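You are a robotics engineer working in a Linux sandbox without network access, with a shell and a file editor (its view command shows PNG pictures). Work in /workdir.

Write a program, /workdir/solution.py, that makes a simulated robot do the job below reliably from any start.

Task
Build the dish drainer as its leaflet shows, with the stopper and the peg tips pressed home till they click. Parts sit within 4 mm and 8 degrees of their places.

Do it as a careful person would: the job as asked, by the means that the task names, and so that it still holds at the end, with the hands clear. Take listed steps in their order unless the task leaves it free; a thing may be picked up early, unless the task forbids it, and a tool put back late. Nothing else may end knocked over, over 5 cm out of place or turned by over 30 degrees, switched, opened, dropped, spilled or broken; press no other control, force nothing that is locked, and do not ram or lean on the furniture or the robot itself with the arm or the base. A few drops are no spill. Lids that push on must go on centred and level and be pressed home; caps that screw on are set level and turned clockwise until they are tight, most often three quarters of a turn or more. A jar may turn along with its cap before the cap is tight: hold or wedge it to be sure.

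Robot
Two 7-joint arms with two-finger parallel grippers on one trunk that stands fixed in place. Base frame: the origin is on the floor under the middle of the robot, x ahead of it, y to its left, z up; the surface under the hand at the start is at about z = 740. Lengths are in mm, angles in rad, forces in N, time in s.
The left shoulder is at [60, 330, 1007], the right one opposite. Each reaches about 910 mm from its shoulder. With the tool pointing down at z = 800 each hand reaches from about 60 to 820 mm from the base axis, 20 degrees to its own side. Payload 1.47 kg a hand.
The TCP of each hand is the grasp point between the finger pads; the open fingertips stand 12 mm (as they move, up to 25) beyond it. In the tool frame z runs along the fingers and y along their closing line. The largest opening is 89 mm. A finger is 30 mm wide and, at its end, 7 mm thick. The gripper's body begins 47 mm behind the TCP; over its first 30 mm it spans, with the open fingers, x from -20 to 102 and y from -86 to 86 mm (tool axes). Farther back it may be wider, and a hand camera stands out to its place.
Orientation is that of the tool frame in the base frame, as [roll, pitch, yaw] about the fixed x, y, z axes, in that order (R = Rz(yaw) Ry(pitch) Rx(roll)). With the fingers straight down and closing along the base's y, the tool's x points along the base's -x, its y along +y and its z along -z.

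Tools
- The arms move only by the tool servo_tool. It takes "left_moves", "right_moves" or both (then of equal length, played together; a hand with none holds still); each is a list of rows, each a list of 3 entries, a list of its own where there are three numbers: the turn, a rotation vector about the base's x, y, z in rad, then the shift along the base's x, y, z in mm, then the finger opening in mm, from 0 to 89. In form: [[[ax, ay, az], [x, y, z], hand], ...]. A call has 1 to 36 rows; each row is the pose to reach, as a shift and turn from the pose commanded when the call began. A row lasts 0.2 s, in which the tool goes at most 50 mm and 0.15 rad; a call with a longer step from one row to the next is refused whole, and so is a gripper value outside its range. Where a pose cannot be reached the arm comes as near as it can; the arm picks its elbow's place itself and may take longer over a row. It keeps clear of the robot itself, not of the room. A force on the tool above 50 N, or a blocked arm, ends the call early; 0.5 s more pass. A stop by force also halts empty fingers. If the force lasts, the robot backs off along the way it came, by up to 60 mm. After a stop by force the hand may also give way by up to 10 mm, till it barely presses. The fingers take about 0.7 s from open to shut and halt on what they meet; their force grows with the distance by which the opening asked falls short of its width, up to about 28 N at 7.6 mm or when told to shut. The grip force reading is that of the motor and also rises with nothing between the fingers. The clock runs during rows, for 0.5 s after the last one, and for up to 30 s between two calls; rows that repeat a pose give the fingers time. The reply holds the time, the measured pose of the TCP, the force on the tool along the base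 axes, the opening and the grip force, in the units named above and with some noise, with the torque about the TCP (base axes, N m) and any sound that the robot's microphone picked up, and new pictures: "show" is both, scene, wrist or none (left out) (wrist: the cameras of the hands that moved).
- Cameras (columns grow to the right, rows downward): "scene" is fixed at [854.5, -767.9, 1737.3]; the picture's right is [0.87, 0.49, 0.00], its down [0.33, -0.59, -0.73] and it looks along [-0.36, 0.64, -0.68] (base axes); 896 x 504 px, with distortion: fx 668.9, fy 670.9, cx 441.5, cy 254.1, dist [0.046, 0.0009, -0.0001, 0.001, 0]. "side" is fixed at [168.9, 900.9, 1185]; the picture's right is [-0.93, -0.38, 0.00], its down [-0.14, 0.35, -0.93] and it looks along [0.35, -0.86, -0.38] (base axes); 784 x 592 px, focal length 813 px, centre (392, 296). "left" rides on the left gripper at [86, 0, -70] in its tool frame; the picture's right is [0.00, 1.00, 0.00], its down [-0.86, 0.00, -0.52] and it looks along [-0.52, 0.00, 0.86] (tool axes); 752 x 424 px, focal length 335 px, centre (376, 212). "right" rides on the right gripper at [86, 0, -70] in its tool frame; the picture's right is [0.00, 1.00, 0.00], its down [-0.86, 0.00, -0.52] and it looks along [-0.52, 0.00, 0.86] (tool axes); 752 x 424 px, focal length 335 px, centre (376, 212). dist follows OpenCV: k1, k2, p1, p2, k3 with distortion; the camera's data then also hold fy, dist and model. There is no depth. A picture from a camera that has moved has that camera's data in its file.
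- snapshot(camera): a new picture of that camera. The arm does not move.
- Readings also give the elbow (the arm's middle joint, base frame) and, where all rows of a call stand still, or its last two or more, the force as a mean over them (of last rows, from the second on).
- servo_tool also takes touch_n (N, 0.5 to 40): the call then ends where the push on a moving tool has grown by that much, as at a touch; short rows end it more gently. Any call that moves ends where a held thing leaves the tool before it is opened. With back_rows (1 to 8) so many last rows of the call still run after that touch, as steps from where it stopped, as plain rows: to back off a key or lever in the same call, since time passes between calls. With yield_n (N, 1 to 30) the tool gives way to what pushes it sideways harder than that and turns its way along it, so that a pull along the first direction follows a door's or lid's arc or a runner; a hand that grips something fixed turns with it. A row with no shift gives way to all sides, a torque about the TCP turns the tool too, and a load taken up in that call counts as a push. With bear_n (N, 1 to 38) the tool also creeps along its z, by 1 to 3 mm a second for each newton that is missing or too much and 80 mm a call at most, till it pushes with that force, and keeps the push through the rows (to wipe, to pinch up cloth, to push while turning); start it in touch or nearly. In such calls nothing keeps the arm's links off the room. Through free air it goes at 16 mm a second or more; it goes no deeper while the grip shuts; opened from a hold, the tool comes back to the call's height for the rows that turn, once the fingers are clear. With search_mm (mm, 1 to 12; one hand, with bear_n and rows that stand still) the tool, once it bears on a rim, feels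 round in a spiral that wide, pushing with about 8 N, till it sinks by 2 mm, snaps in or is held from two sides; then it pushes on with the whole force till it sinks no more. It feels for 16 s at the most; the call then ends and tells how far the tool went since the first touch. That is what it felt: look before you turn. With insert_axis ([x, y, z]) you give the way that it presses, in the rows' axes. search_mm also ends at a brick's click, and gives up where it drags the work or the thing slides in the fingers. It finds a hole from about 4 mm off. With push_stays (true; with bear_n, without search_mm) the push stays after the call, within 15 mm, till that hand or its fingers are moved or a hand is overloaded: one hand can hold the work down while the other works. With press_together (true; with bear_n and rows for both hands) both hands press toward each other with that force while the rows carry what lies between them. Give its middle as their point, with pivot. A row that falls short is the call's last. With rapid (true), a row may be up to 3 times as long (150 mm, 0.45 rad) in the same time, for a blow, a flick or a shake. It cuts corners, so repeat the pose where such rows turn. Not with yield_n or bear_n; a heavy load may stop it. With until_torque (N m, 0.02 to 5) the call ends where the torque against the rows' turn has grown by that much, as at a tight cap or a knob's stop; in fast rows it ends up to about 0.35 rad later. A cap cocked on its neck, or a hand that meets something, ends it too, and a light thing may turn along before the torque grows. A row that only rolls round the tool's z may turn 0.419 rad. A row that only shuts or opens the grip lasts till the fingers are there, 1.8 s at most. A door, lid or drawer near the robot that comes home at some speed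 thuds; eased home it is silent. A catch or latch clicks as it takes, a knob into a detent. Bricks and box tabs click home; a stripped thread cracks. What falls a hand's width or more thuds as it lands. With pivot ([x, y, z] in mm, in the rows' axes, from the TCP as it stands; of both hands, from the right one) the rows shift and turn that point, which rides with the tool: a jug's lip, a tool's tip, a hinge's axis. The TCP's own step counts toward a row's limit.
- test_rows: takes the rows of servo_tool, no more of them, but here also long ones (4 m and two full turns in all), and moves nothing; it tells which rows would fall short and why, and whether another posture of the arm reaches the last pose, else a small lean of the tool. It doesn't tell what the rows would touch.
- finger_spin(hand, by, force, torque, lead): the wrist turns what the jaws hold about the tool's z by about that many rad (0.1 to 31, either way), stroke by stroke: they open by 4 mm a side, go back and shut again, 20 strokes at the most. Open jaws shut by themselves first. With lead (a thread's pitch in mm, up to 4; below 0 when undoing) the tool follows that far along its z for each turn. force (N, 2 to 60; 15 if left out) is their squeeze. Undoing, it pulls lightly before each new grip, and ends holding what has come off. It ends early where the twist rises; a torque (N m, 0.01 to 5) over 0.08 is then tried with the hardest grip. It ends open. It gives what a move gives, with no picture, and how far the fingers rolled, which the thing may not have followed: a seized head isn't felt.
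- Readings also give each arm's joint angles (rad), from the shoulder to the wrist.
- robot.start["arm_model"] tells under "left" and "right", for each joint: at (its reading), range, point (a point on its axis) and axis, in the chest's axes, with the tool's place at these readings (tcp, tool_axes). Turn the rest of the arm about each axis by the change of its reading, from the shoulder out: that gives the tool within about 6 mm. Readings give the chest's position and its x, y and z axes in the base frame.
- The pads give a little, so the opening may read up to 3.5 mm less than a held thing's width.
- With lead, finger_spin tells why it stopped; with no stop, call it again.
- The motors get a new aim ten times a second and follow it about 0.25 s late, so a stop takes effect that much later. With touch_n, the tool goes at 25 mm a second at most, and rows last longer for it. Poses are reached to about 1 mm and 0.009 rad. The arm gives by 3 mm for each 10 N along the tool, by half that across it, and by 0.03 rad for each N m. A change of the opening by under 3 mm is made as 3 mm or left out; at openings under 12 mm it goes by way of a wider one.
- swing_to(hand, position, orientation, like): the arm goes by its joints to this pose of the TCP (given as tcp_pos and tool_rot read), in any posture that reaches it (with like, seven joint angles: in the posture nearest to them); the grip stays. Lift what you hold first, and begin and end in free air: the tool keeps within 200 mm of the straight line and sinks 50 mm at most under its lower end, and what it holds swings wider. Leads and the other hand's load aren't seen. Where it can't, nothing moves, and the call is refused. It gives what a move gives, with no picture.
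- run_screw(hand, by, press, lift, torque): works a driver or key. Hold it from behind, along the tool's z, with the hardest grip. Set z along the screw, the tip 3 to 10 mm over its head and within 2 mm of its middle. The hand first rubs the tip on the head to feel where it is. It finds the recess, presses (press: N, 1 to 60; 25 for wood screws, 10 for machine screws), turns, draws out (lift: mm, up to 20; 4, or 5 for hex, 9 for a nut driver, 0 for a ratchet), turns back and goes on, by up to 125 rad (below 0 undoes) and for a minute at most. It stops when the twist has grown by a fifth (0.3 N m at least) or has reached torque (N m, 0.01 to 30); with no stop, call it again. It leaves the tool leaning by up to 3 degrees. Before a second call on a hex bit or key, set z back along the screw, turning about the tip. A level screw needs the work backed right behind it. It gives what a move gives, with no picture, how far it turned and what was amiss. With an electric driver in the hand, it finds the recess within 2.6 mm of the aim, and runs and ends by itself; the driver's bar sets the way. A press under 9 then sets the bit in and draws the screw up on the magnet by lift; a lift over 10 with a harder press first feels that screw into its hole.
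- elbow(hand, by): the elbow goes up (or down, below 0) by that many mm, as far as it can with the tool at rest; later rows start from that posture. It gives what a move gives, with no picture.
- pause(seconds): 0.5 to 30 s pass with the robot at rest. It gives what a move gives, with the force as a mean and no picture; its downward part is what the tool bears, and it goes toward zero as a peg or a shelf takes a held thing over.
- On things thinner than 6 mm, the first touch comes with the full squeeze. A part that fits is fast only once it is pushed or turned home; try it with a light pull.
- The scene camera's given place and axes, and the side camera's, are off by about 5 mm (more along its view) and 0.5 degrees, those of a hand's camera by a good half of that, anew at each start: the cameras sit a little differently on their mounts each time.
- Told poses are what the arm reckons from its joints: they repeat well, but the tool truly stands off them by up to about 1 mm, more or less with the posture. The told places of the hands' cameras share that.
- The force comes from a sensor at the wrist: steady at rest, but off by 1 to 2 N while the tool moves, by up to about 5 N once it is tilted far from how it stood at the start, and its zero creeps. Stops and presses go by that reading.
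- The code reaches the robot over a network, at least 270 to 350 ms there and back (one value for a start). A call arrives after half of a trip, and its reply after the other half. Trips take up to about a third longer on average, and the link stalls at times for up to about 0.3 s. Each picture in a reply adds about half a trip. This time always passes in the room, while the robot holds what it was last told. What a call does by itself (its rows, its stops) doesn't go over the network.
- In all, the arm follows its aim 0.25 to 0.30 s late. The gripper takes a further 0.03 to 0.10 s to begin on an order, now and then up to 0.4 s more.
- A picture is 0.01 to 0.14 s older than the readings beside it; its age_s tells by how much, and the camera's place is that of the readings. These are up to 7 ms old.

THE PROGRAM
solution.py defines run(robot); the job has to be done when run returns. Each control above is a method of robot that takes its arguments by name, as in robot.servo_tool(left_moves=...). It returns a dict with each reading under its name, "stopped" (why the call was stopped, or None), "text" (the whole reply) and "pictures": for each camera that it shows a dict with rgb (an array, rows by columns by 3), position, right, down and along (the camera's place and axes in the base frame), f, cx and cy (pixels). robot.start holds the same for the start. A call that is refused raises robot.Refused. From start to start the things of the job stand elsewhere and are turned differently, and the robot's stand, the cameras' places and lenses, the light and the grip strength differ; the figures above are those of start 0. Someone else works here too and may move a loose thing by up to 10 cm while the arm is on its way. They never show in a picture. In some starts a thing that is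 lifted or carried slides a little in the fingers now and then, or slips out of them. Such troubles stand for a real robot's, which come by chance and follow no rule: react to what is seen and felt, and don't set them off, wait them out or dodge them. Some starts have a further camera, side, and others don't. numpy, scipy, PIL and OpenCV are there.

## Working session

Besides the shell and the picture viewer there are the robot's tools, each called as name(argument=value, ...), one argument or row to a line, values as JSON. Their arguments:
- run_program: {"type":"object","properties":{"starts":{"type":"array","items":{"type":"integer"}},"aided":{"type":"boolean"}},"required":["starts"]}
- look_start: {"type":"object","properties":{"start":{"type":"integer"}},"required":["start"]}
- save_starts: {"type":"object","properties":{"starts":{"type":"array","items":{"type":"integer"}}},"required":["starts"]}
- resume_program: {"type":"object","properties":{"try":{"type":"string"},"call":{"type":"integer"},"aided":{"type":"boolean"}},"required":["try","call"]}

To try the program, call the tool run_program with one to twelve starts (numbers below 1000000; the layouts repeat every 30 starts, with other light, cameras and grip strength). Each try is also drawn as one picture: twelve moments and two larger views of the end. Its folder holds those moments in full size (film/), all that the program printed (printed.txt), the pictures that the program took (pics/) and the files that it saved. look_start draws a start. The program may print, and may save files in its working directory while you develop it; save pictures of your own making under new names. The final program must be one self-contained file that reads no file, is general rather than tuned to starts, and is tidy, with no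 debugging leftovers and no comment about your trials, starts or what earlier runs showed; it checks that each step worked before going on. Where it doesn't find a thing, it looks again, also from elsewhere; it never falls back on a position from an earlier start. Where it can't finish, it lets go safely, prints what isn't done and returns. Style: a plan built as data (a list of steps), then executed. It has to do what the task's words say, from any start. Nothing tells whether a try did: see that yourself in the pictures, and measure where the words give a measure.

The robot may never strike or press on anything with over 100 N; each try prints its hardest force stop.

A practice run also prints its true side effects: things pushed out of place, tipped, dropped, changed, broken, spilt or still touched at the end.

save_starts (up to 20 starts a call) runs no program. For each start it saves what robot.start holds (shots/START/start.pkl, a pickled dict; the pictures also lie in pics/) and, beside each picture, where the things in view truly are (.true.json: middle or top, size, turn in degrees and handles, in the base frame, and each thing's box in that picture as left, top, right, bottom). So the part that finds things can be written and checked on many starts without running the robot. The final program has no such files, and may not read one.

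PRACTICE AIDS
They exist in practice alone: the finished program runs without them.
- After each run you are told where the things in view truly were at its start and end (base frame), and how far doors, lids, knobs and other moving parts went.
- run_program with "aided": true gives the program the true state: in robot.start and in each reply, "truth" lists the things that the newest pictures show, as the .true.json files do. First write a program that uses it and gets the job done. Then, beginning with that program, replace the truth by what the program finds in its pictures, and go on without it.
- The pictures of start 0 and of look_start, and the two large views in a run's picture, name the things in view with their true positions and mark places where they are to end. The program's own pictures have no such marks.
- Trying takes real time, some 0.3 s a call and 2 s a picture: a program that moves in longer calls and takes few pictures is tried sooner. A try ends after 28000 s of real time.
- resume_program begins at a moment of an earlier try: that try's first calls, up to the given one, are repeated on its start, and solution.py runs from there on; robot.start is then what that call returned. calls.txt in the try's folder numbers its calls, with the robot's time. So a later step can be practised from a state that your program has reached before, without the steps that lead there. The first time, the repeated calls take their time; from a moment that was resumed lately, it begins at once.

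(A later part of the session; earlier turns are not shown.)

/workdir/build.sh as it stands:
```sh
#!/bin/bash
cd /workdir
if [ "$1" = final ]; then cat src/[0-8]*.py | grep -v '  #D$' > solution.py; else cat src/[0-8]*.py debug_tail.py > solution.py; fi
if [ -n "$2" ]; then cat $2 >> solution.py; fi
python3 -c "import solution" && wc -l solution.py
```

```bash
cd /workdir; sed -n 311,600p src/70_job.py; cat debug_tail.py
```

```text
                if not self.search(thing) and not handling:
                    return

    def audit(self):
        """Look at all that has been placed once more."""
        views = self.check_tray()
        for step, thing in list(self.placed.items()):
            seen = self.room.refresh(thing, views, doubt(0.5, 0.7, 1, 0.5))
            print("  audit", step.words[:9], round(seen.support, 2), seen.count, (untwist(inverse(self.goal(step)) @ thing.T) * (1, 1, 1, 57.3, 57.3, 57.3)).round(1))  #D
            if seen.disproves(step.kind, 2) or not self.is_home(step, thing, 2):
                del self.placed[step]
                self.search(thing)


NUDGES = sorted(product(1.3 * np.arange(-3, 4), 1.3 * np.arange(-2, 3), 1.6 * np.arange(-2, 3)),
                key=lambda n: n[0] ** 2 + 1.5 * n[1] ** 2 + 0.5 * n[2] ** 2)[:15]
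ROUND_NUDGES = [(0, 0, 0), *circle(1.2, 0, n=6), *circle(2.3, 0, n=8)]
SETTLING = np.array([0.8, 0.5, 0.8, 0.1 * DEG, 0.7 * DEG, 0.1 * DEG])


class Attempt:
    """One hand's go at a part: it takes it, and puts it at its place or passes it on."""

    def __init__(self, job, step, thing, handling):
        self.job, self.room, self.step, self.thing, self.kind = job, job.room, step, thing, thing.kind
        self.hand, self.grasp, self.turn = handling.hand, handling.grasp, handling.place
        self.lift, self.least_ends = self.kind.lift(self.grasp), 0.45 if self.kind.small else 0.6
        self.held = self.seen_as = inverse(self.grasp.tool)
        self.at_part, self.taken_at, self.berth = False, None, None
        thing.T = thing.T @ handling.pick
        self.upright = self.grasp.usual and handling.meeting is None
        print("  pick", self.hand.name, 'usual' if self.grasp.usual else 'PUSH %s' % handling.way.round() if handling.way is not None else 'RELAY%s %s' % (' rough' * self.grasp.rough, xyy(handling.rest)) if handling.rest is not None else 'ODD', xyy(self.grasp.tool), round(handling.cost, 1), round(math.degrees(heading_of(self.on_part()))), 'pass' if self.turn is None else '')  #D

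    def on_part(self, back=0.0):
        """The tool's pose for the grasp, drawn back by so much."""
        T = self.thing.T
        if not self.upright:
            return T @ self.grasp.backed(back)
        return raised(pose((T @ self.grasp.tool)[:3, 3], (level(T) @ self.grasp.tool)[:3, :3]), back)

    def over_goal(self, height):
        """The tool's pose that holds the part so high over its place."""
        return raised(self.job.goal(self.step) @ self.turn @ inverse(self.thing.local), height)

    def height(self):
        return self.thing.T[2, 3] - self.job.goal(self.step)[2, 3]

    def holds(self):
        grasp = self.grasp
        return max(grasp.width - 4.5, 1.2) < self.hand.opening < (grasp.opening - 2 if grasp.rough else grasp.width + 1.5)

    def check_hold(self):
        if not self.holds():
            raise Trouble(f"the {self.kind.name} has left the fingers")

    def bad_grasp(self, words):
        """The trouble to raise where another grasp should be tried."""
        self.room.shunned.append((self.hand, self.taken_at))
        return Trouble(words)

    def confirm(self):
        """Check that the part is where it was, and measure it."""
        room, thing, views = self.room, self.thing, [self.hand.look()]
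        kind, host, before, frame = thing.kind, thing.host, thing.T, shift(*thing.middle())
        if host is self.hand.other:
            gone = room.refresh(thing, views, doubt(1.2, 1.2, 0.7, 0.7), frame).disproves(kind)
        elif host:
            gone = not room.refresh(host, views, doubt(1, yaw=0.3)).proves(host.kind)
            gone &= room.refresh(thing, views, doubt(0.4, lean=0.5, yaw=0.5)).disproves(kind)
        else:
            seen = room.refresh(thing, views, doubt(2, yaw=1.5), None if thing.stands() else frame)
            gone = seen.disproves(kind, 1.7 if kind.small else 1) or norm(untwist(inverse(before) @ thing.T) / doubt(5, 5, 5, 3.5)) > 1
        if gone:
            raise self.bad_grasp(f"the {kind.name} is not where it was")

    def approach(self):
        hand = self.hand
        hand.asked, self.taken_at = self.grasp.opening, self.on_part()
        try:
            self.job.travel(hand, hand.within_reach(self.on_part(max(self.lift, 60))))
        except Trouble as trouble:
            raise self.bad_grasp(str(trouble))
        self.confirm()
        hand.move(self.on_part(self.lift))
        self.at_part = True
        if not hand.feel(self.on_part(), 6) and (self.upright or norm(hand.T[:3, 3] - self.on_part()[:3, 3]) > 2):
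            raise self.bad_grasp("the fingers met something")

    def push(self, way):
        self.thing.pushes += 1
        self.approach()
        self.hand.feel(shift(*way) @ self.hand.aim, 6)
        self.thing.T = self.hand.T @ inverse(self.grasp.tool)

    def pick(self, giver=None):
        hand, thing = self.hand, self.thing
        self.approach()
        self.confirm()
        hand.grip(self.grasp.width - 12, level(thing.T) @ self.grasp.tool if self.upright else self.on_part())
        print("  gripped", hand.opening, hand.force)  #D
        if not self.holds():
            raise self.bad_grasp(f"the fingers did not close on the {self.kind.name}")
        rise, self.berth = self.lift if thing.stands() else 5, None if giver else thing.T
        thing.host, thing.local = hand, self.held
        if giver:
            giver.release()
        elif not hand.feel(raised(hand.aim, rise), 15):
            raise self.bad_grasp(f"the {self.kind.name} does not come free")
        self.check_hold()

    def measure_odd(self):
        """Find how a part sits in an odd grasp. Tells whether that is about as believed."""
        thing, view, before = self.thing, self.hand.look(), self.thing.T
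        self.check_hold()
        pinch = self.hand.T @ shift(z=fingertip(self.grasp.width) - 4)
        guesses = [pinch @ turn(*axis * angle * DEG) @ inverse(pinch) @ before for axis in (AHEAD, SIDEWAYS) for angle in range(-42, 43, 6)]
        fits = [fit(self.kind, T, [view], doubt(1.5, 1.5, 2, 2), pinch, self.room.boxes(thing)) for T in guesses]
        found = max(fits, key=lambda f: f.merit() - norm(rotvec(inverse(before) @ f.T)) / 7)
        print("  odd", (untwist(inverse(pinch) @ found.T @ inverse(before) @ pinch) * (1, 1, 1, 57.3, 57.3, 57.3)).round(1), round(found.support, 2), found.count)  #D
        if found.is_sure():
            thing.T = found.T
        return norm(rotvec(inverse(before) @ thing.T)) < 8 * DEG

    def offer(self, last):
        """Hold the part out to the other hand, and give that hand's attempt."""
        job, hand, thing = self.job, self.hand, self.thing
        job.park(hand.other)
        for _ in range(2):
            planner = Planner(self.room, job.hands, thing, job.goal(self.step), self.step.entry)
            for handling in planner.passes(hand, replace(self.grasp, tool=inverse(thing.local)), 2 * planner.LIMIT, last)[:5]:
                arrived = job.try_travel(hand, planner.lowered(handling, thing.local))
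                self.check_hold()
                if arrived and not self.measure_odd():
                    break
                if arrived and hand.other.can_follow([thing.T @ handling.pick @ handling.grasp.backed(by) for by in (60, 0)]):
                    return Attempt(job, self.step, thing, handling)
                self.room.shunned.append((hand, handling.meeting))
        raise self.bad_grasp(f"the {self.kind.name} cannot be passed on")

    def fit_held(self, T, view):
        """The fit of the held part about a pose: midway between the jaws, unless it clearly is not."""
        midway, loose = (fit(self.kind, T, [view], SETTLING * (1, play, 1, 1, 1, 1), self.hand.T, self.room.boxes(self.thing))
                         for play in (0.1, 1))
        return loose if loose.support > midway.support + 0.1 else midway

    def measure(self):
        """Look at the part and its place. Tells whether it still sits in the fingers as it did."""
        thing, view = self.thing, self.hand.look()
        self.check_hold()
        self.job.follow_tray(view)
        for under in self.step.on:
            self.room.refresh(self.job.placed[under], [view], doubt(0.3, 0.3, 0.3, 0.2))
        seen = self.fit_held(self.hand.T @ self.held, view)
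        thing.T = seen.T
        slide = norm((untwist(thing.local @ inverse(self.seen_as)) / SETTLING)[::2])
        return seen.ends >= self.least_ends and slide < (3.2 if thing.kind is HOLDER else 2.2)

    def measure_afresh(self):
        """Find how a part that has slid sits now, with the help of the other hand's camera."""
        hand, thing, kind = self.hand, self.thing, self.kind
        hand.feel(hand.within_reach(raised(hand.aim, max(0, self.step.entry + 45 - self.height()))), 15)
        aside = [] if kind.small else self.job.view_from_aside(hand, apply(thing.T, (0, 0, 0.3 * kind.height)))
        own = hand.look()
        self.check_hold()
        frame, hiding = upright(*hand.T[:3, 3], heading_of(hand.T)), self.room.boxes(thing)
        gripped = inverse(frame) @ hand.T @ inverse(self.grasp.tool)
        sigma = SETTLING * ((0.6, 1, 2, 1, 1, 1) if kind.small else (1.5, 1, 2, 2, 2, 2))
        sigma += 0 if self.grasp.usual else doubt(0.7, 0, 1, 1)
        fits = [fit(kind, frame @ shift(z=-down) @ turn(y=swing * DEG) @ gripped, [own] + aside, sigma, frame, hiding)
                for down in range(-3, 25, 3) for swing in ([0] if kind.small else range(-18, 19, 3))]
        best = max(fits, key=lambda f: f.support + f.ends / 2 - norm(untwist(inverse(frame) @ f.T @ inverse(gripped)) / SETTLING) / 400)
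        if not best.proves(kind, 1.4 if kind.small else 1):
            raise Trouble(f"it is not clear how the {kind.name} sits in the fingers")
        thing.T = best.T
        print("  afresh", len(aside), (untwist(thing.local @ self.grasp.tool) * (1, 1, 1, 57.3, 57.3, 57.3)).round(1), round(best.support, 2), round(best.ends, 2))  #D
        alone = self.fit_held(thing.T, own)
        self.held, self.seen_as, self.least_ends = thing.local, inverse(hand.T) @ alone.T, min(self.least_ends, 0.6 * alone.ends)

    def line_up(self):
        """Bring the part close over its place. Tells whether it sits in the fingers as believed."""
        entry, heading = self.step.entry, heading_of(self.over_goal(0))
        back = 15 if self.kind.small else 0
        self.job.travel(self.hand, shift(-back * math.cos(heading), -back * math.sin(heading)) @ self.over_goal(entry + 25))
        return self.measure() and self.hand.feel(self.over_goal(entry + 3), 3) | (self.height() < entry + 5) and self.measure()

    def enter(self, nudges, depth):
        """Lower the part gently, at one nudge after the other. Tells whether it went in by this depth."""
        hand, step = self.hand, self.step
        length = step.kind.skin[:, :2].max()
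        for ahead, aside, swing in nudges:
            near = upright(*self.job.goal(step)[:3, 3], heading_of(hand.T)) @ shift(x=length)
            nudge = near @ upright(ahead, aside, 0, swing / (2 * length)) @ inverse(near)
            hand.move(nudge @ self.over_goal(max(self.height(), step.entry + 2.5)))
            hand.feel(nudge @ self.over_goal(step.entry - 5), 3, step=1)
            print("  probe", self.height() < step.entry - 4.5, round(self.height() - step.entry, 1), hand.force, (inverse(self.job.goal(self.step)) @ self.thing.T)[:2, 3].round(1))  #D
            self.check_hold()
            if self.height() < step.entry - depth:
                return True
            if self.height() > step.entry + 3:
                return False
            hand.move(raised(hand.aim, 3))
        return False

    def seat(self):
        """Push the part home. Tells whether it got there."""
        hand, step = self.hand, self.step
        if "snap" not in hand.heard and hand.feel(raised(hand.aim, -self.height() - 12), 8, step=3):
            return step.clicks and "snap" in hand.heard
        print("  touch at", round(self.height(), 1), hand.force, (inverse(self.job.goal(step)) @ self.thing.T)[:2, 3].round(1))  #D
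        for force in (step.press, 1.25 * step.press):
            if "snap" in hand.heard if step.clicks else abs(self.height()) < 2.5:
                return True
            hand.press(force)
            print("  pressed to", round(self.height(), 1), hand.force, hand.heard)  #D
            if step.clicks and abs(self.height()) > 6:
                break
        return "snap" in hand.heard if step.clicks else self.height() < 0.3 * step.entry

    def put(self):
        """Bring the part home. After a miss it is measured afresh, and its place is felt for."""
        self.hand.heard, nudges, depth = "", NUDGES if self.kind.folds else ROUND_NUDGES, 2.0
        for go in range(5):
            if go:
                self.measure_afresh()
            if (self.line_up() or go > 2) and self.enter(nudges if go else nudges[:1], depth):
                if self.seat():
                    self.job.pressed_home.add(self.step)
                    return
                depth = 2.0 if self.step.clicks else 3.5
        raise Trouble(f"the {self.kind.name} does not go home")

    def release(self):
        """Open the fingers and draw them clear of the part."""
        hand = self.hand
        hand.grip(self.grasp.opening)
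        if self.thing.host is hand:
            self.thing.attach(None)
            if not self.upright:
                hand.move(raised(hand.aim, 4))
        back = raised(hand.aim, self.lift) if self.upright else hand.aim @ inverse(self.grasp.tool) @ self.grasp.backed(self.lift + 15)
        self.at_part = False
        hand.move(back if min(hand.reach(back)) > -3 else hand.within_reach(back))

    def let_go(self):
        """Leave the part at its place, and check that it stays there."""
        job, step, thing = self.job, self.step, self.thing
        self.release()
        thing.attach(job.tray)
        thing.T = job.goal(step)
        seen = self.room.refresh(thing, [self.hand.look()], doubt(0.7, 1.5, 1, 1))
        off = untwist(inverse(job.tray.T @ step.place) @ thing.T)  #D
        print("  rests", off[:3].round(1), np.degrees(off[3:]).round(1), round(seen.support, 2))  #D
        if step.clicks:
            thing.T = job.goal(step)
            if seen.disproves(self.kind, 2):
                job.check_tray()
        elif seen.disproves(self.kind, 1.4) or not job.is_home(step, thing):
            raise Trouble(f"the {self.kind.name} is not seen at its place")

    def leave(self):
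        """Let go safely. A part that is still held is set down, on its berth if possible."""
        hand, thing = self.hand, self.thing
        if thing.host is hand:
            hand.grip(hand.asked)
            if self.holds():
                hand.feel(hand.within_reach(raised(hand.aim, max(0, self.step.entry + 25 - self.height()))), 15)
                if self.berth is not None:
                    self.job.try_travel(hand, raised(self.berth @ inverse(thing.local), self.lift), 0)
                hand.feel(raised(hand.aim, TABLE_Z - 2 - lowest(self.kind.solids, thing.T)), 4)
        if self.at_part:
            self.release()


def run(robot):
    job = Job(robot)
    try:
        job.survey()
        for _ in range(2):
            for step in PLAN:
                job.carry_out(step)
            job.audit()
            if len(job.placed) == len(PLAN):
                break
    except (Trouble, robot.Refused) as trouble:
        print(f"Stopped: {trouble}.")
    for hand in job.hands:
        with suppress(Trouble, robot.Refused):
            job.park(hand)
    undone = [step.words for step in PLAN if step not in job.placed]
    print(f"Not done: {'; '.join(undone)}." if undone else "The dish drainer is built.")


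# ---- debugging tail
import pickle, time, traceback, sys
np.set_printoptions(suppress=True, precision=2, linewidth=200)
def xyy(T): return np.r_[T[:3,3],np.degrees(yaw_of(T)),np.degrees(lean_of(T))].round(1)
LOG=[]; STATE={}
import builtins
LINES=[]
def print(*a,**k):
    LINES.append(' '.join(str(x) for x in a).replace('Setback:','TROUBLE').replace('dropped.','dropped'))
    if 'TROUBLE' in LINES[-1] and LINES[-1]!='  TROUBLE dropped' or 'LOST' in LINES[-1]:
        STATE['bad']=STATE.get('bad',0)+1
        if STATE['bad']>STATE.get('most',9): STATE['most']=999; raise RuntimeError('too many troubles')

class Logged:
    def __init__(self, robot): self.r=robot; self.start=robot.start; self.Refused=robot.Refused; self.n=0; self.resumed()
    def resumed(self):
        if self.start.get('t')==0.0: return
        s=dict(self.r.pause(seconds=0.5)); s['pictures']={c:self.r.snapshot(camera=c)['pictures'][c] for c in('left','right')}
        s.setdefault('arm_model',self.start.get('arm_model') or {'left':{'point':[[60,330,0]]},'right':{'point':[[60,-330,0]]}}); self.start=s; STATE['start']=s
    def __getattr__(self, name):
        f=getattr(self.r,name)
        def call(**k):
            self.n+=1; STATE['n']=self.n
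            try: r=f(**k)
            except self.Refused as e:
                LOG.append(('test_rows',k,{})); print('      #%d STOP REFUSED %s %s'%(self.n,name,e)); raise
            LOG.append((name,k,{a:({c:{x:y for x,y in p.items() if x!='rgb'} for c,p in b.items()} if a=='pictures' else b) for a,b in r.items()}))
            if r.get('truth'): STATE['truth']=r['truth']
            if r.get('stopped') and 'as much as was asked' not in r['stopped']: print('      #%d STOP: %s'%(self.n,r['stopped'][:160]))
            if name=='test_rows' and 'fall short' in r['text']: print('      #%d TEST %s'%(self.n,r['text'][:200]))
            for l in r['text'].split('\n'):
                if l.startswith(('sound','heard')) or 'click' in l or 'thud' in l: print('      #%d %s'%(self.n,l[:200]))
            return r
        return call
_fit=fit
def fit(kind,T,views,sigma,frame=None,hiding=(),hands=()):
    f=_fit(kind,T,views,sigma,frame,hiding,hands)
    if len(views)<4 or hands:
        d=untwist(inverse(T)@f.T)
        who=[sys._getframe(k).f_code.co_name for k in (1,2,3)]; who='<'.join(w for w in who if w!='refresh')
        print('    #%d fit %-9s %s d=%s %s sup %.2f e %.2f n %d %s'%(STATE['n'],kind.name,xyy(f.T),d[:3].round(1),np.degrees(d[3:]).round(1),f.support,f.ends,f.count,who))
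        FITS.append((STATE['n'],kind.name,T,f.T,f.support,f.count,np.array(sigma),frame,[(b.T,b.half) for b in hiding],[(v.n,v.hand.name,v.T,v.opening,v.hand.mount) for v in views],who))
    return f
FITS=[]; NOTES=[]
_vi=View.__init__
def _view_init(self,hand,picture):
    _vi(self,hand,picture); self.n=STATE['n']; self.opening=hand.opening; VIEWS.append((self.n,hand.name,hand.T,hand.opening,hand.mount))
View.__init__=_view_init
VIEWS=[]
_ji=Job.__init__
def _job_init(self,robot):
    _ji(self,robot); STATE['job']=self; STATE['mount0']=[h.mount for h in self.hands]
Job.__init__=_job_init
_sv=Job.survey
def _survey(self):
    try: _sv(self)
    finally:
        for t in self.room.things:
            if t.host is None: print('  found',t.kind.name,xyy(t.T))
        for h,m in zip(self.hands,STATE['mount0']): print('  mount',(h.errors*np.repeat([1,1e3],[3,10])).round(1))
        STATE['things']=[(t.kind.name,t.T) for t in self.room.things]; STATE['mounts']=[h.mount for h in self.hands]; STATE['errors']=[h.errors for h in self.hands]
Job.survey=_survey
_run=run
def run(robot):
    t=time.process_time()
    try: _run(Logged(robot))
    except Exception as e: STATE['end']=repr(e); LINES.append(traceback.format_exc() if 'too many' not in repr(e) else '')
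    finally:
        print('cpu',round(time.process_time()-t,1),'calls',STATE.get('n'))
        open('out.txt','w').write('\n'.join(LINES)+'\n'); builtins.print(STATE.get('end') or '',*LINES[-1:],'undone',[s.words[:9] for s in PLAN if s not in STATE['job'].placed][:4],sum('TROUBLE' in l for l in LINES),'troubles')
        pickle.dump(dict(notes=NOTES,log=LOG,fits=FITS,views=VIEWS,things=STATE.get('things'),mounts=STATE.get('mounts'),errors=STATE.get('errors'),start={k:v for k,v in STATE.get('start',robot.start).items() if k!='pictures'}),open('log.pkl','wb'))
def already(done):
    sv=Job.survey
    def survey(self):
        sv(self)
        for step in done:
            T=self.tray.T@step.place
            self.room.things[:]=[t for t in self.room.things if not(t.kind is step.kind and norm(t.T[:2,3]-T[:2,3])<25)]
            t=Thing(step.kind,T,self.tray); self.room.things.append(t); self.placed[step]=t
    Job.survey=survey
```

```bash
cd /workdir; cp -r src src_bak_045; ./build.sh final; cp solution.py final_pre_wrap.py; awk 'length>120 && $0 !~ /#D$/ {print FILENAME":"FNR": "$0}' src/*.py | sed 's/^src\///'
```

```text
2176 solution.py
20_parts.py:76:     """Where a part can be pinched however it lies: along axis, or across it for a rod. The fingertips go depth past point.
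20_parts.py:88:         """Yields the ways to pinch a part at this pose: a frame with y along the closing line, the width and the depth."""
20_parts.py:95:             faces = [np.cross(closing, axis)] if self.rod else [face for face in T[:3, :3].T if abs(face @ closing) < 0.5]
20_parts.py:100:                     yield frame @ turn(x=-askew), self.width * math.cos(askew), self.depth + self.width / 2 * abs(math.sin(askew))
20_parts.py:154:                     grasps.append(Grasp(inverse(T) @ tool, grasp.width, grasp.opening, grasp.cost + slant(tilt_of(tool)) / 3, usual=False))
20_parts.py:165:                        for grasp in pinches(floor, width, np.ptp(across) + spare - width, (0, 25, 45), cost=floor + 10 - spare)]
20_parts.py:254:     walls(180, 110, 5, 21) + [post(180, 110, 0, FLOOR), post(13, 13, 0, 10, *DRAIN)] + [wall.moved(shift(*SEAT)) for wall in walls(32, 58, 3.4, 13)]
20_parts.py:260:     [Edge("outline", [lathe([(8, 0), (8.7, 5.5)]), lathe([(13, 5.5), (13, 8.6)]), lathe([(7, 8.6), (7, 22), (5.6, 23.4)])], RED)],
20_parts.py:271:     folds=2, reversible=True, grasps=sum((pinches(4, 20, 14, (0, 15, 30, -15), x=x, cost=abs(x) / 15) for x in (0, -30, 30)), []),
20_parts.py:302:     folds=2, reversible=True, grasps=pinches(90, 3, 13, (0, 15, -12)) + pinches(99, 48, 12, (0, 10, 20, 30, 40), heading=math.pi / 2, cost=2.0),
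20_parts.py:311:     folds=0, grasps=pinches(70, 12, 14, TILTS), proof=0.4, spans=[Span((0, 0, z), UP, 12, 5, rod=True) for z in (0, 14, 35, 60, 85, 105)])
20_parts.py:342:      for p in ([(45, 17.5), (157, 17.5), (157, 86), (45, 86)], [(-197.5, 222), (-129.5, 196), (-106.5, 225), (-171.5, 248)])]
20_parts.py:346:     [Box(turn(x=60 * DEG) @ shift(0, 150, -4), (212, 158, 6)), post(150, 75, 0, 110, y=140), post(212, 100, 0, 4, y=100)],
20_parts.py:351:     PEG_BLOCK: [(PEG, upright(x, 0, 4)) for x in BLOCK_HOLES] + [(DIVIDER, upright(x, 0, 4, math.pi / 2)) for x in BLOCK_SLOTS],
30_vision.py:36:             order = cv2.convexHull(uv, returnPoints=False)[:, 0] if edge.style == "outline" else np.arange(len(uv))[::-1]
30_vision.py:69:         self.blinds = [b.moved(hand.T) for b in finger_boxes(hand.opening) + body_boxes(hand.opening)[:1]] + hand.other.boxes()
30_vision.py:117:         rise = np.max([image - np.maximum(np.roll(image, step, (0, 1)), np.roll(image, -step, (0, 1))) for step in steps], axis=0)
30_vision.py:168:     """support is the share of the model's edges that the pictures bear out, ends that of the edges that run across them."""
30_vision.py:246:             change = np.linalg.solve(J.T @ (J * weight[:, None]) + np.diag(doubt ** -2), J.T @ (weight * miss) - x / doubt ** 2)
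30_vision.py:253:     return Fit(frame @ twist(x[:6]) @ inverse(frame) @ T, borne.sum() / trust.sum(), borne @ across / (trust @ across + 1e-9), len(miss))
30_vision.py:284:                 dx, dy = np.gradient(cv2.GaussianBlur(self.laid(cv2.GaussianBlur(image, (0, 0), 1.0), homography), (0, 0), 0.8))
30_vision.py:286:                 total = total + seen * self.laid(view.open, homography) * (dx + 1j * dy) / np.sqrt(dx ** 2 + dy ** 2 + (2 * least) ** 2)
30_vision.py:292:         """The likeliest poses of a bent white wire that may lie any way, best first. known lists the boxes of other things."""
30_vision.py:295:             seen = [(cv2.resize(np.float32(seen), size) > 0.99, self.laid(view.ridges, homography)) for view, homography, seen in self.plane(z)]
30_vision.py:311:         scores = ndimage.map_coordinates(ndimage.maximum_filter(volume, 2) ** 2, ((traces - origin) / self.cell).T, order=1).mean(axis=0)
30_vision.py:316:             scores[np.linalg.norm(traces[:, [0, -1]].mean(axis=1) - traces[best, [0, -1]].mean(axis=0), axis=1) < 10] = 0
30_vision.py:350:                 np.add.at(stencil, (np.rint(where.real / self.cell).astype(int), np.rint(where.imag / self.cell).astype(int)), normals)
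40_hand.py:30:         self.chest, self.model = pose(start["chest position"], np.transpose(start["chest axes"])), start["arm_model"][name]
40_hand.py:148:         return norm(self.T[:3, 3] - target[:3, 3]) < 4 * slack and norm(rotvec(inverse(target) @ self.T)) < 0.04 * min(slack, 2)
50_plan.py:16: RAIL_STEPS = tuple(Step(f"rail {k + 1} on its pins", RAIL, upright(RAIL_X, y, FLOOR), 14) for k, y in enumerate((RAIL_Y, -RAIL_Y)))
50_plan.py:20: DIVIDER_STEPS = tuple(Step(f"divider {k + 1} in the holder", DIVIDER, HOLDER_STEP.place @ upright(x, 0, 4.3, math.pi / 2), 96, (HOLDER_STEP,))
60_room.py:18:     """The things that are known, the hands' poses that went badly, and the berths: where loose parts stood on the table."""
60_room.py:37:         return kind.bottom(T) > TABLE_Z - 1 - give and all(box.distance(points).min() > -give for box in self.boxes(*without))
60_room.py:66:             return np.mean([fit(part.kind, T @ part.local, survey.views, doubt(1, lean=1), hiding=hiding).support for part in parts])
60_room.py:94:         searches += [([view], [raised(rest, lift) for rest in rests]) for lift in (0, 30) for view in views[:2] if kind is not HOOP]
60_room.py:97:             hints = [hint for T in poses for hint in islice(survey.search(kind, T), 3) if self.is_vacant(kind, hint[1], give=7)]
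60_room.py:116:                     self.locate(thing, survey, yaw_of(thing.T) + np.arange(-35, 35) * DEG if thing.kind.folds == 1 else None)
60_room.py:135:         shunned = sum(5 for other, T in self.shunned if other is hand and norm(untwist(inverse(T) @ tool) / (40, 40, 40, .5, .5, .5)) < 1)
60_room.py:137:         return (spin / 1.3) ** 2 + max(0, 40 - ease) / 15 + max(0, -hand.reach(raised(tool, lift + 90))[0]) / 30 + across + shunned
60_room.py:140:         """Ways between two points, first those that keep off the tray, where a small part that fell would be hard to get at."""
60_room.py:143:         ways = [[start, *corners, (end[0], side * (110 + wide), end[2]), end] for wide, side, n in product((35, 15), (1, -1), range(3))
60_room.py:158:             yield [pose(point, line[int(far / (run[-1] + 1) * len(line))][:3, :3]) for point, far in zip(points[1:-1], run)] + [end]
60_room.py:164:         """Waypoints from start to target, up, across and down, as low as is safe. load is held at that pose in the tool."""
60_room.py:189:         base = max(max(T[2, 3], T[2, 3] + TABLE_Z + 60 - lowest(boxes + finger_boxes(opening), T)) for T in (start, target))
65_choice.py:35:         jaws = Box.between((-PAD_HALF, -grasp.opening / 2, -20), (PAD_HALF, grasp.opening / 2, fingertip(grasp.width) - 3))
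65_choice.py:65:         return min(filter(None, [usual, self.odd_pick(), self.standing_up(), self.pushing()]), key=by_cost, default=None)
65_choice.py:70:             cost, pick = self.best_turn(hand, grasp, level(self.thing.T), self.kind.turns(), self.kind.lift(grasp), limit - grasp.cost)
65_choice.py:111:             floor = min(kind.bottom(T), lowest(finger_boxes(grasp.width), tool), lowest(body_boxes(grasp.opening), tool) - 6)
65_choice.py:112:             cost = option.cost + 10 + slant(tilt) / 3 + (8 if grasp.rough else lean_of(T) / DEG / 5) + (kind.bottom(T) - floor) / 2
65_choice.py:124:         """For each way in which the part is free to slide: what that gains in room for the fingers, its heading and how far."""
65_choice.py:142:                 if (gaps(clear + far * ahead) < -1.5).any() or middle[0] + far * ahead[0] < min(middle[0] - 5, berths[:, 0].min()):
65_choice.py:150:         """The best way to push a part that lies too close to other things into the open, with the fingers nearly shut."""
65_choice.py:160:                 cost = max(self.room.strain(hand, shift(*share * way) @ tool, 40) for share in (0, 1)) + (height - heights[0]) / 4
65_choice.py:161:                 options.append(Handling(cost, hand, Grasp(inverse(thing.T) @ tool, opening, opening, 0, usual=False), pose(), way=way))
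65_choice.py:165:                 if hand.clearance(tool, opening, own) > 1 and all(hand.clearance(T, opening, self.cloud) > 0.3 for T in tools):
65_choice.py:166:                     return replace(option, cost=option.cost + (60 if gain < 4 else 45 if kind.small else 20) + 10 * thing.pushes)
65_choice.py:180:             options += [Handling(grasp.cost + 8, hand, grasp, pose()) for grasp in kind.odd_grasps(lying, (0, 30, -30), [6], [13])]
65_choice.py:198:                 cost += min([back.cost for back in self.passes(option.hand, option.grasp, limit - cost, last=True)], default=math.inf)
65_choice.py:209:             tools = [(taker.other, giving)] + [(taker, giving @ held @ handling.pick @ grasp.backed(by)) for by in (0, 60)]
65_choice.py:218:         """The easiest pose before the chest for a hand that gives a part, and its cost; the grasps are in the part's frame."""
65_choice.py:221:         between = pose((giving[:3, 3] + taking[:3, 3]) / 2, np.c_[normal, np.cross(giving[:3, 2], normal), giving[:3, 2]])
65_choice.py:228:             cost = sum(self.room.strain(hand, tool, 0) + 3 * tool[2, 1] ** 4 + max(0, -tool[2, 0]) for hand, tool in tools)
70_job.py:40:         cloud, boxes = self.room.obstacles(hand, load), [box.moved(load.local) for box in load.kind.solids] if load else []
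70_job.py:43:             if all(hand.clearance(T, hand.asked, cloud, boxes) > 5 for T in hand.poses([step], 10)[0]) and hand.can_follow([step]):
70_job.py:60:         if min(hand.reach(target)) < 0 or hand.clearance(target, max(hand.opening, hand.asked), self.room.obstacles(hand, load)) < margin:
70_job.py:103:             views += [self.look_at(hand, (x, y * hand.side, TABLE_Z), distance, heading * DEG, tilt) for hand in self.hands
70_job.py:104:                       for x, y, distance, tilt in ((400, 370, 400, 31), (400, 150, 400, 31), (700, 130, 430, 51), (700, 340, 430, 51))]
70_job.py:113:         room.spot(LEAFLET, Survey(views, behind - (130, 230), behind + (260, 230)), yaw_of(self.tray.T) + np.arange(-30, 30, 1.0) * DEG)
70_job.py:153:         """A list with a picture of a point at a hand, taken along its closing line by the other hand; empty if none can be had."""
70_job.py:155:         for distance, side, angle, (about, tilt) in product((320, 390, 460), (1, -1), (50, 75, 120), ((0, -20), (180, 80))):
70_job.py:161:                 seen = fit(self.tray.kind, self.tray.T, [view], doubt(1.5, 0.5, yaw=0.3), hiding=self.room.boxes(self.tray))
70_job.py:187:         seats = [(rack, rack.T @ half @ local) for rack in room.things for k, local in RACKED.get(rack.kind, ()) if k is kind
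70_job.py:190:         fits = [(fit(kind, T, views, doubt(0.7, 3, 1.5, 0.5 * bool(kind.folds)), hiding=room.boxes()), host) for host, T in seats
70_job.py:253:         """The parts still to be placed: first those fallen onto the tray, then those that stand ready, then the rest."""
70_job.py:360:         return max(grasp.width - 4.5, 1.2) < self.hand.opening < (grasp.opening - 2 if grasp.rough else grasp.width + 1.5)
70_job.py:382:             gone = seen.disproves(kind, 1.7 if kind.small else 1) or norm(untwist(inverse(before) @ thing.T) / doubt(5, 5, 5, 3.5)) > 1
70_job.py:426:         guesses = [pinch @ turn(*axis * angle * DEG) @ inverse(pinch) @ before for axis in (AHEAD, SIDEWAYS) for angle in range(-42, 43, 6)]
70_job.py:440:             for handling in planner.passes(hand, replace(self.grasp, tool=inverse(thing.local)), 2 * planner.LIMIT, last)[:5]:
70_job.py:445:                 if arrived and hand.other.can_follow([thing.T @ handling.pick @ handling.grasp.backed(by) for by in (60, 0)]):
70_job.py:452:         midway, loose = (fit(self.kind, T, [view], SETTLING * (1, play, 1, 1, 1, 1), self.hand.T, self.room.boxes(self.thing))
70_job.py:481:         best = max(fits, key=lambda f: f.support + f.ends / 2 - norm(untwist(inverse(frame) @ f.T @ inverse(gripped)) / SETTLING) / 400)
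70_job.py:487:         self.held, self.seen_as, self.least_ends = thing.local, inverse(hand.T) @ alone.T, min(self.least_ends, 0.6 * alone.ends)
70_job.py:493:         self.job.travel(self.hand, shift(-back * math.cos(heading), -back * math.sin(heading)) @ self.over_goal(entry + 25))
70_job.py:494:         return self.measure() and self.hand.feel(self.over_goal(entry + 3), 3) | (self.height() < entry + 5) and self.measure()
70_job.py:550:         back = raised(hand.aim, self.lift) if self.upright else hand.aim @ inverse(self.grasp.tool) @ self.grasp.backed(self.lift + 15)
```

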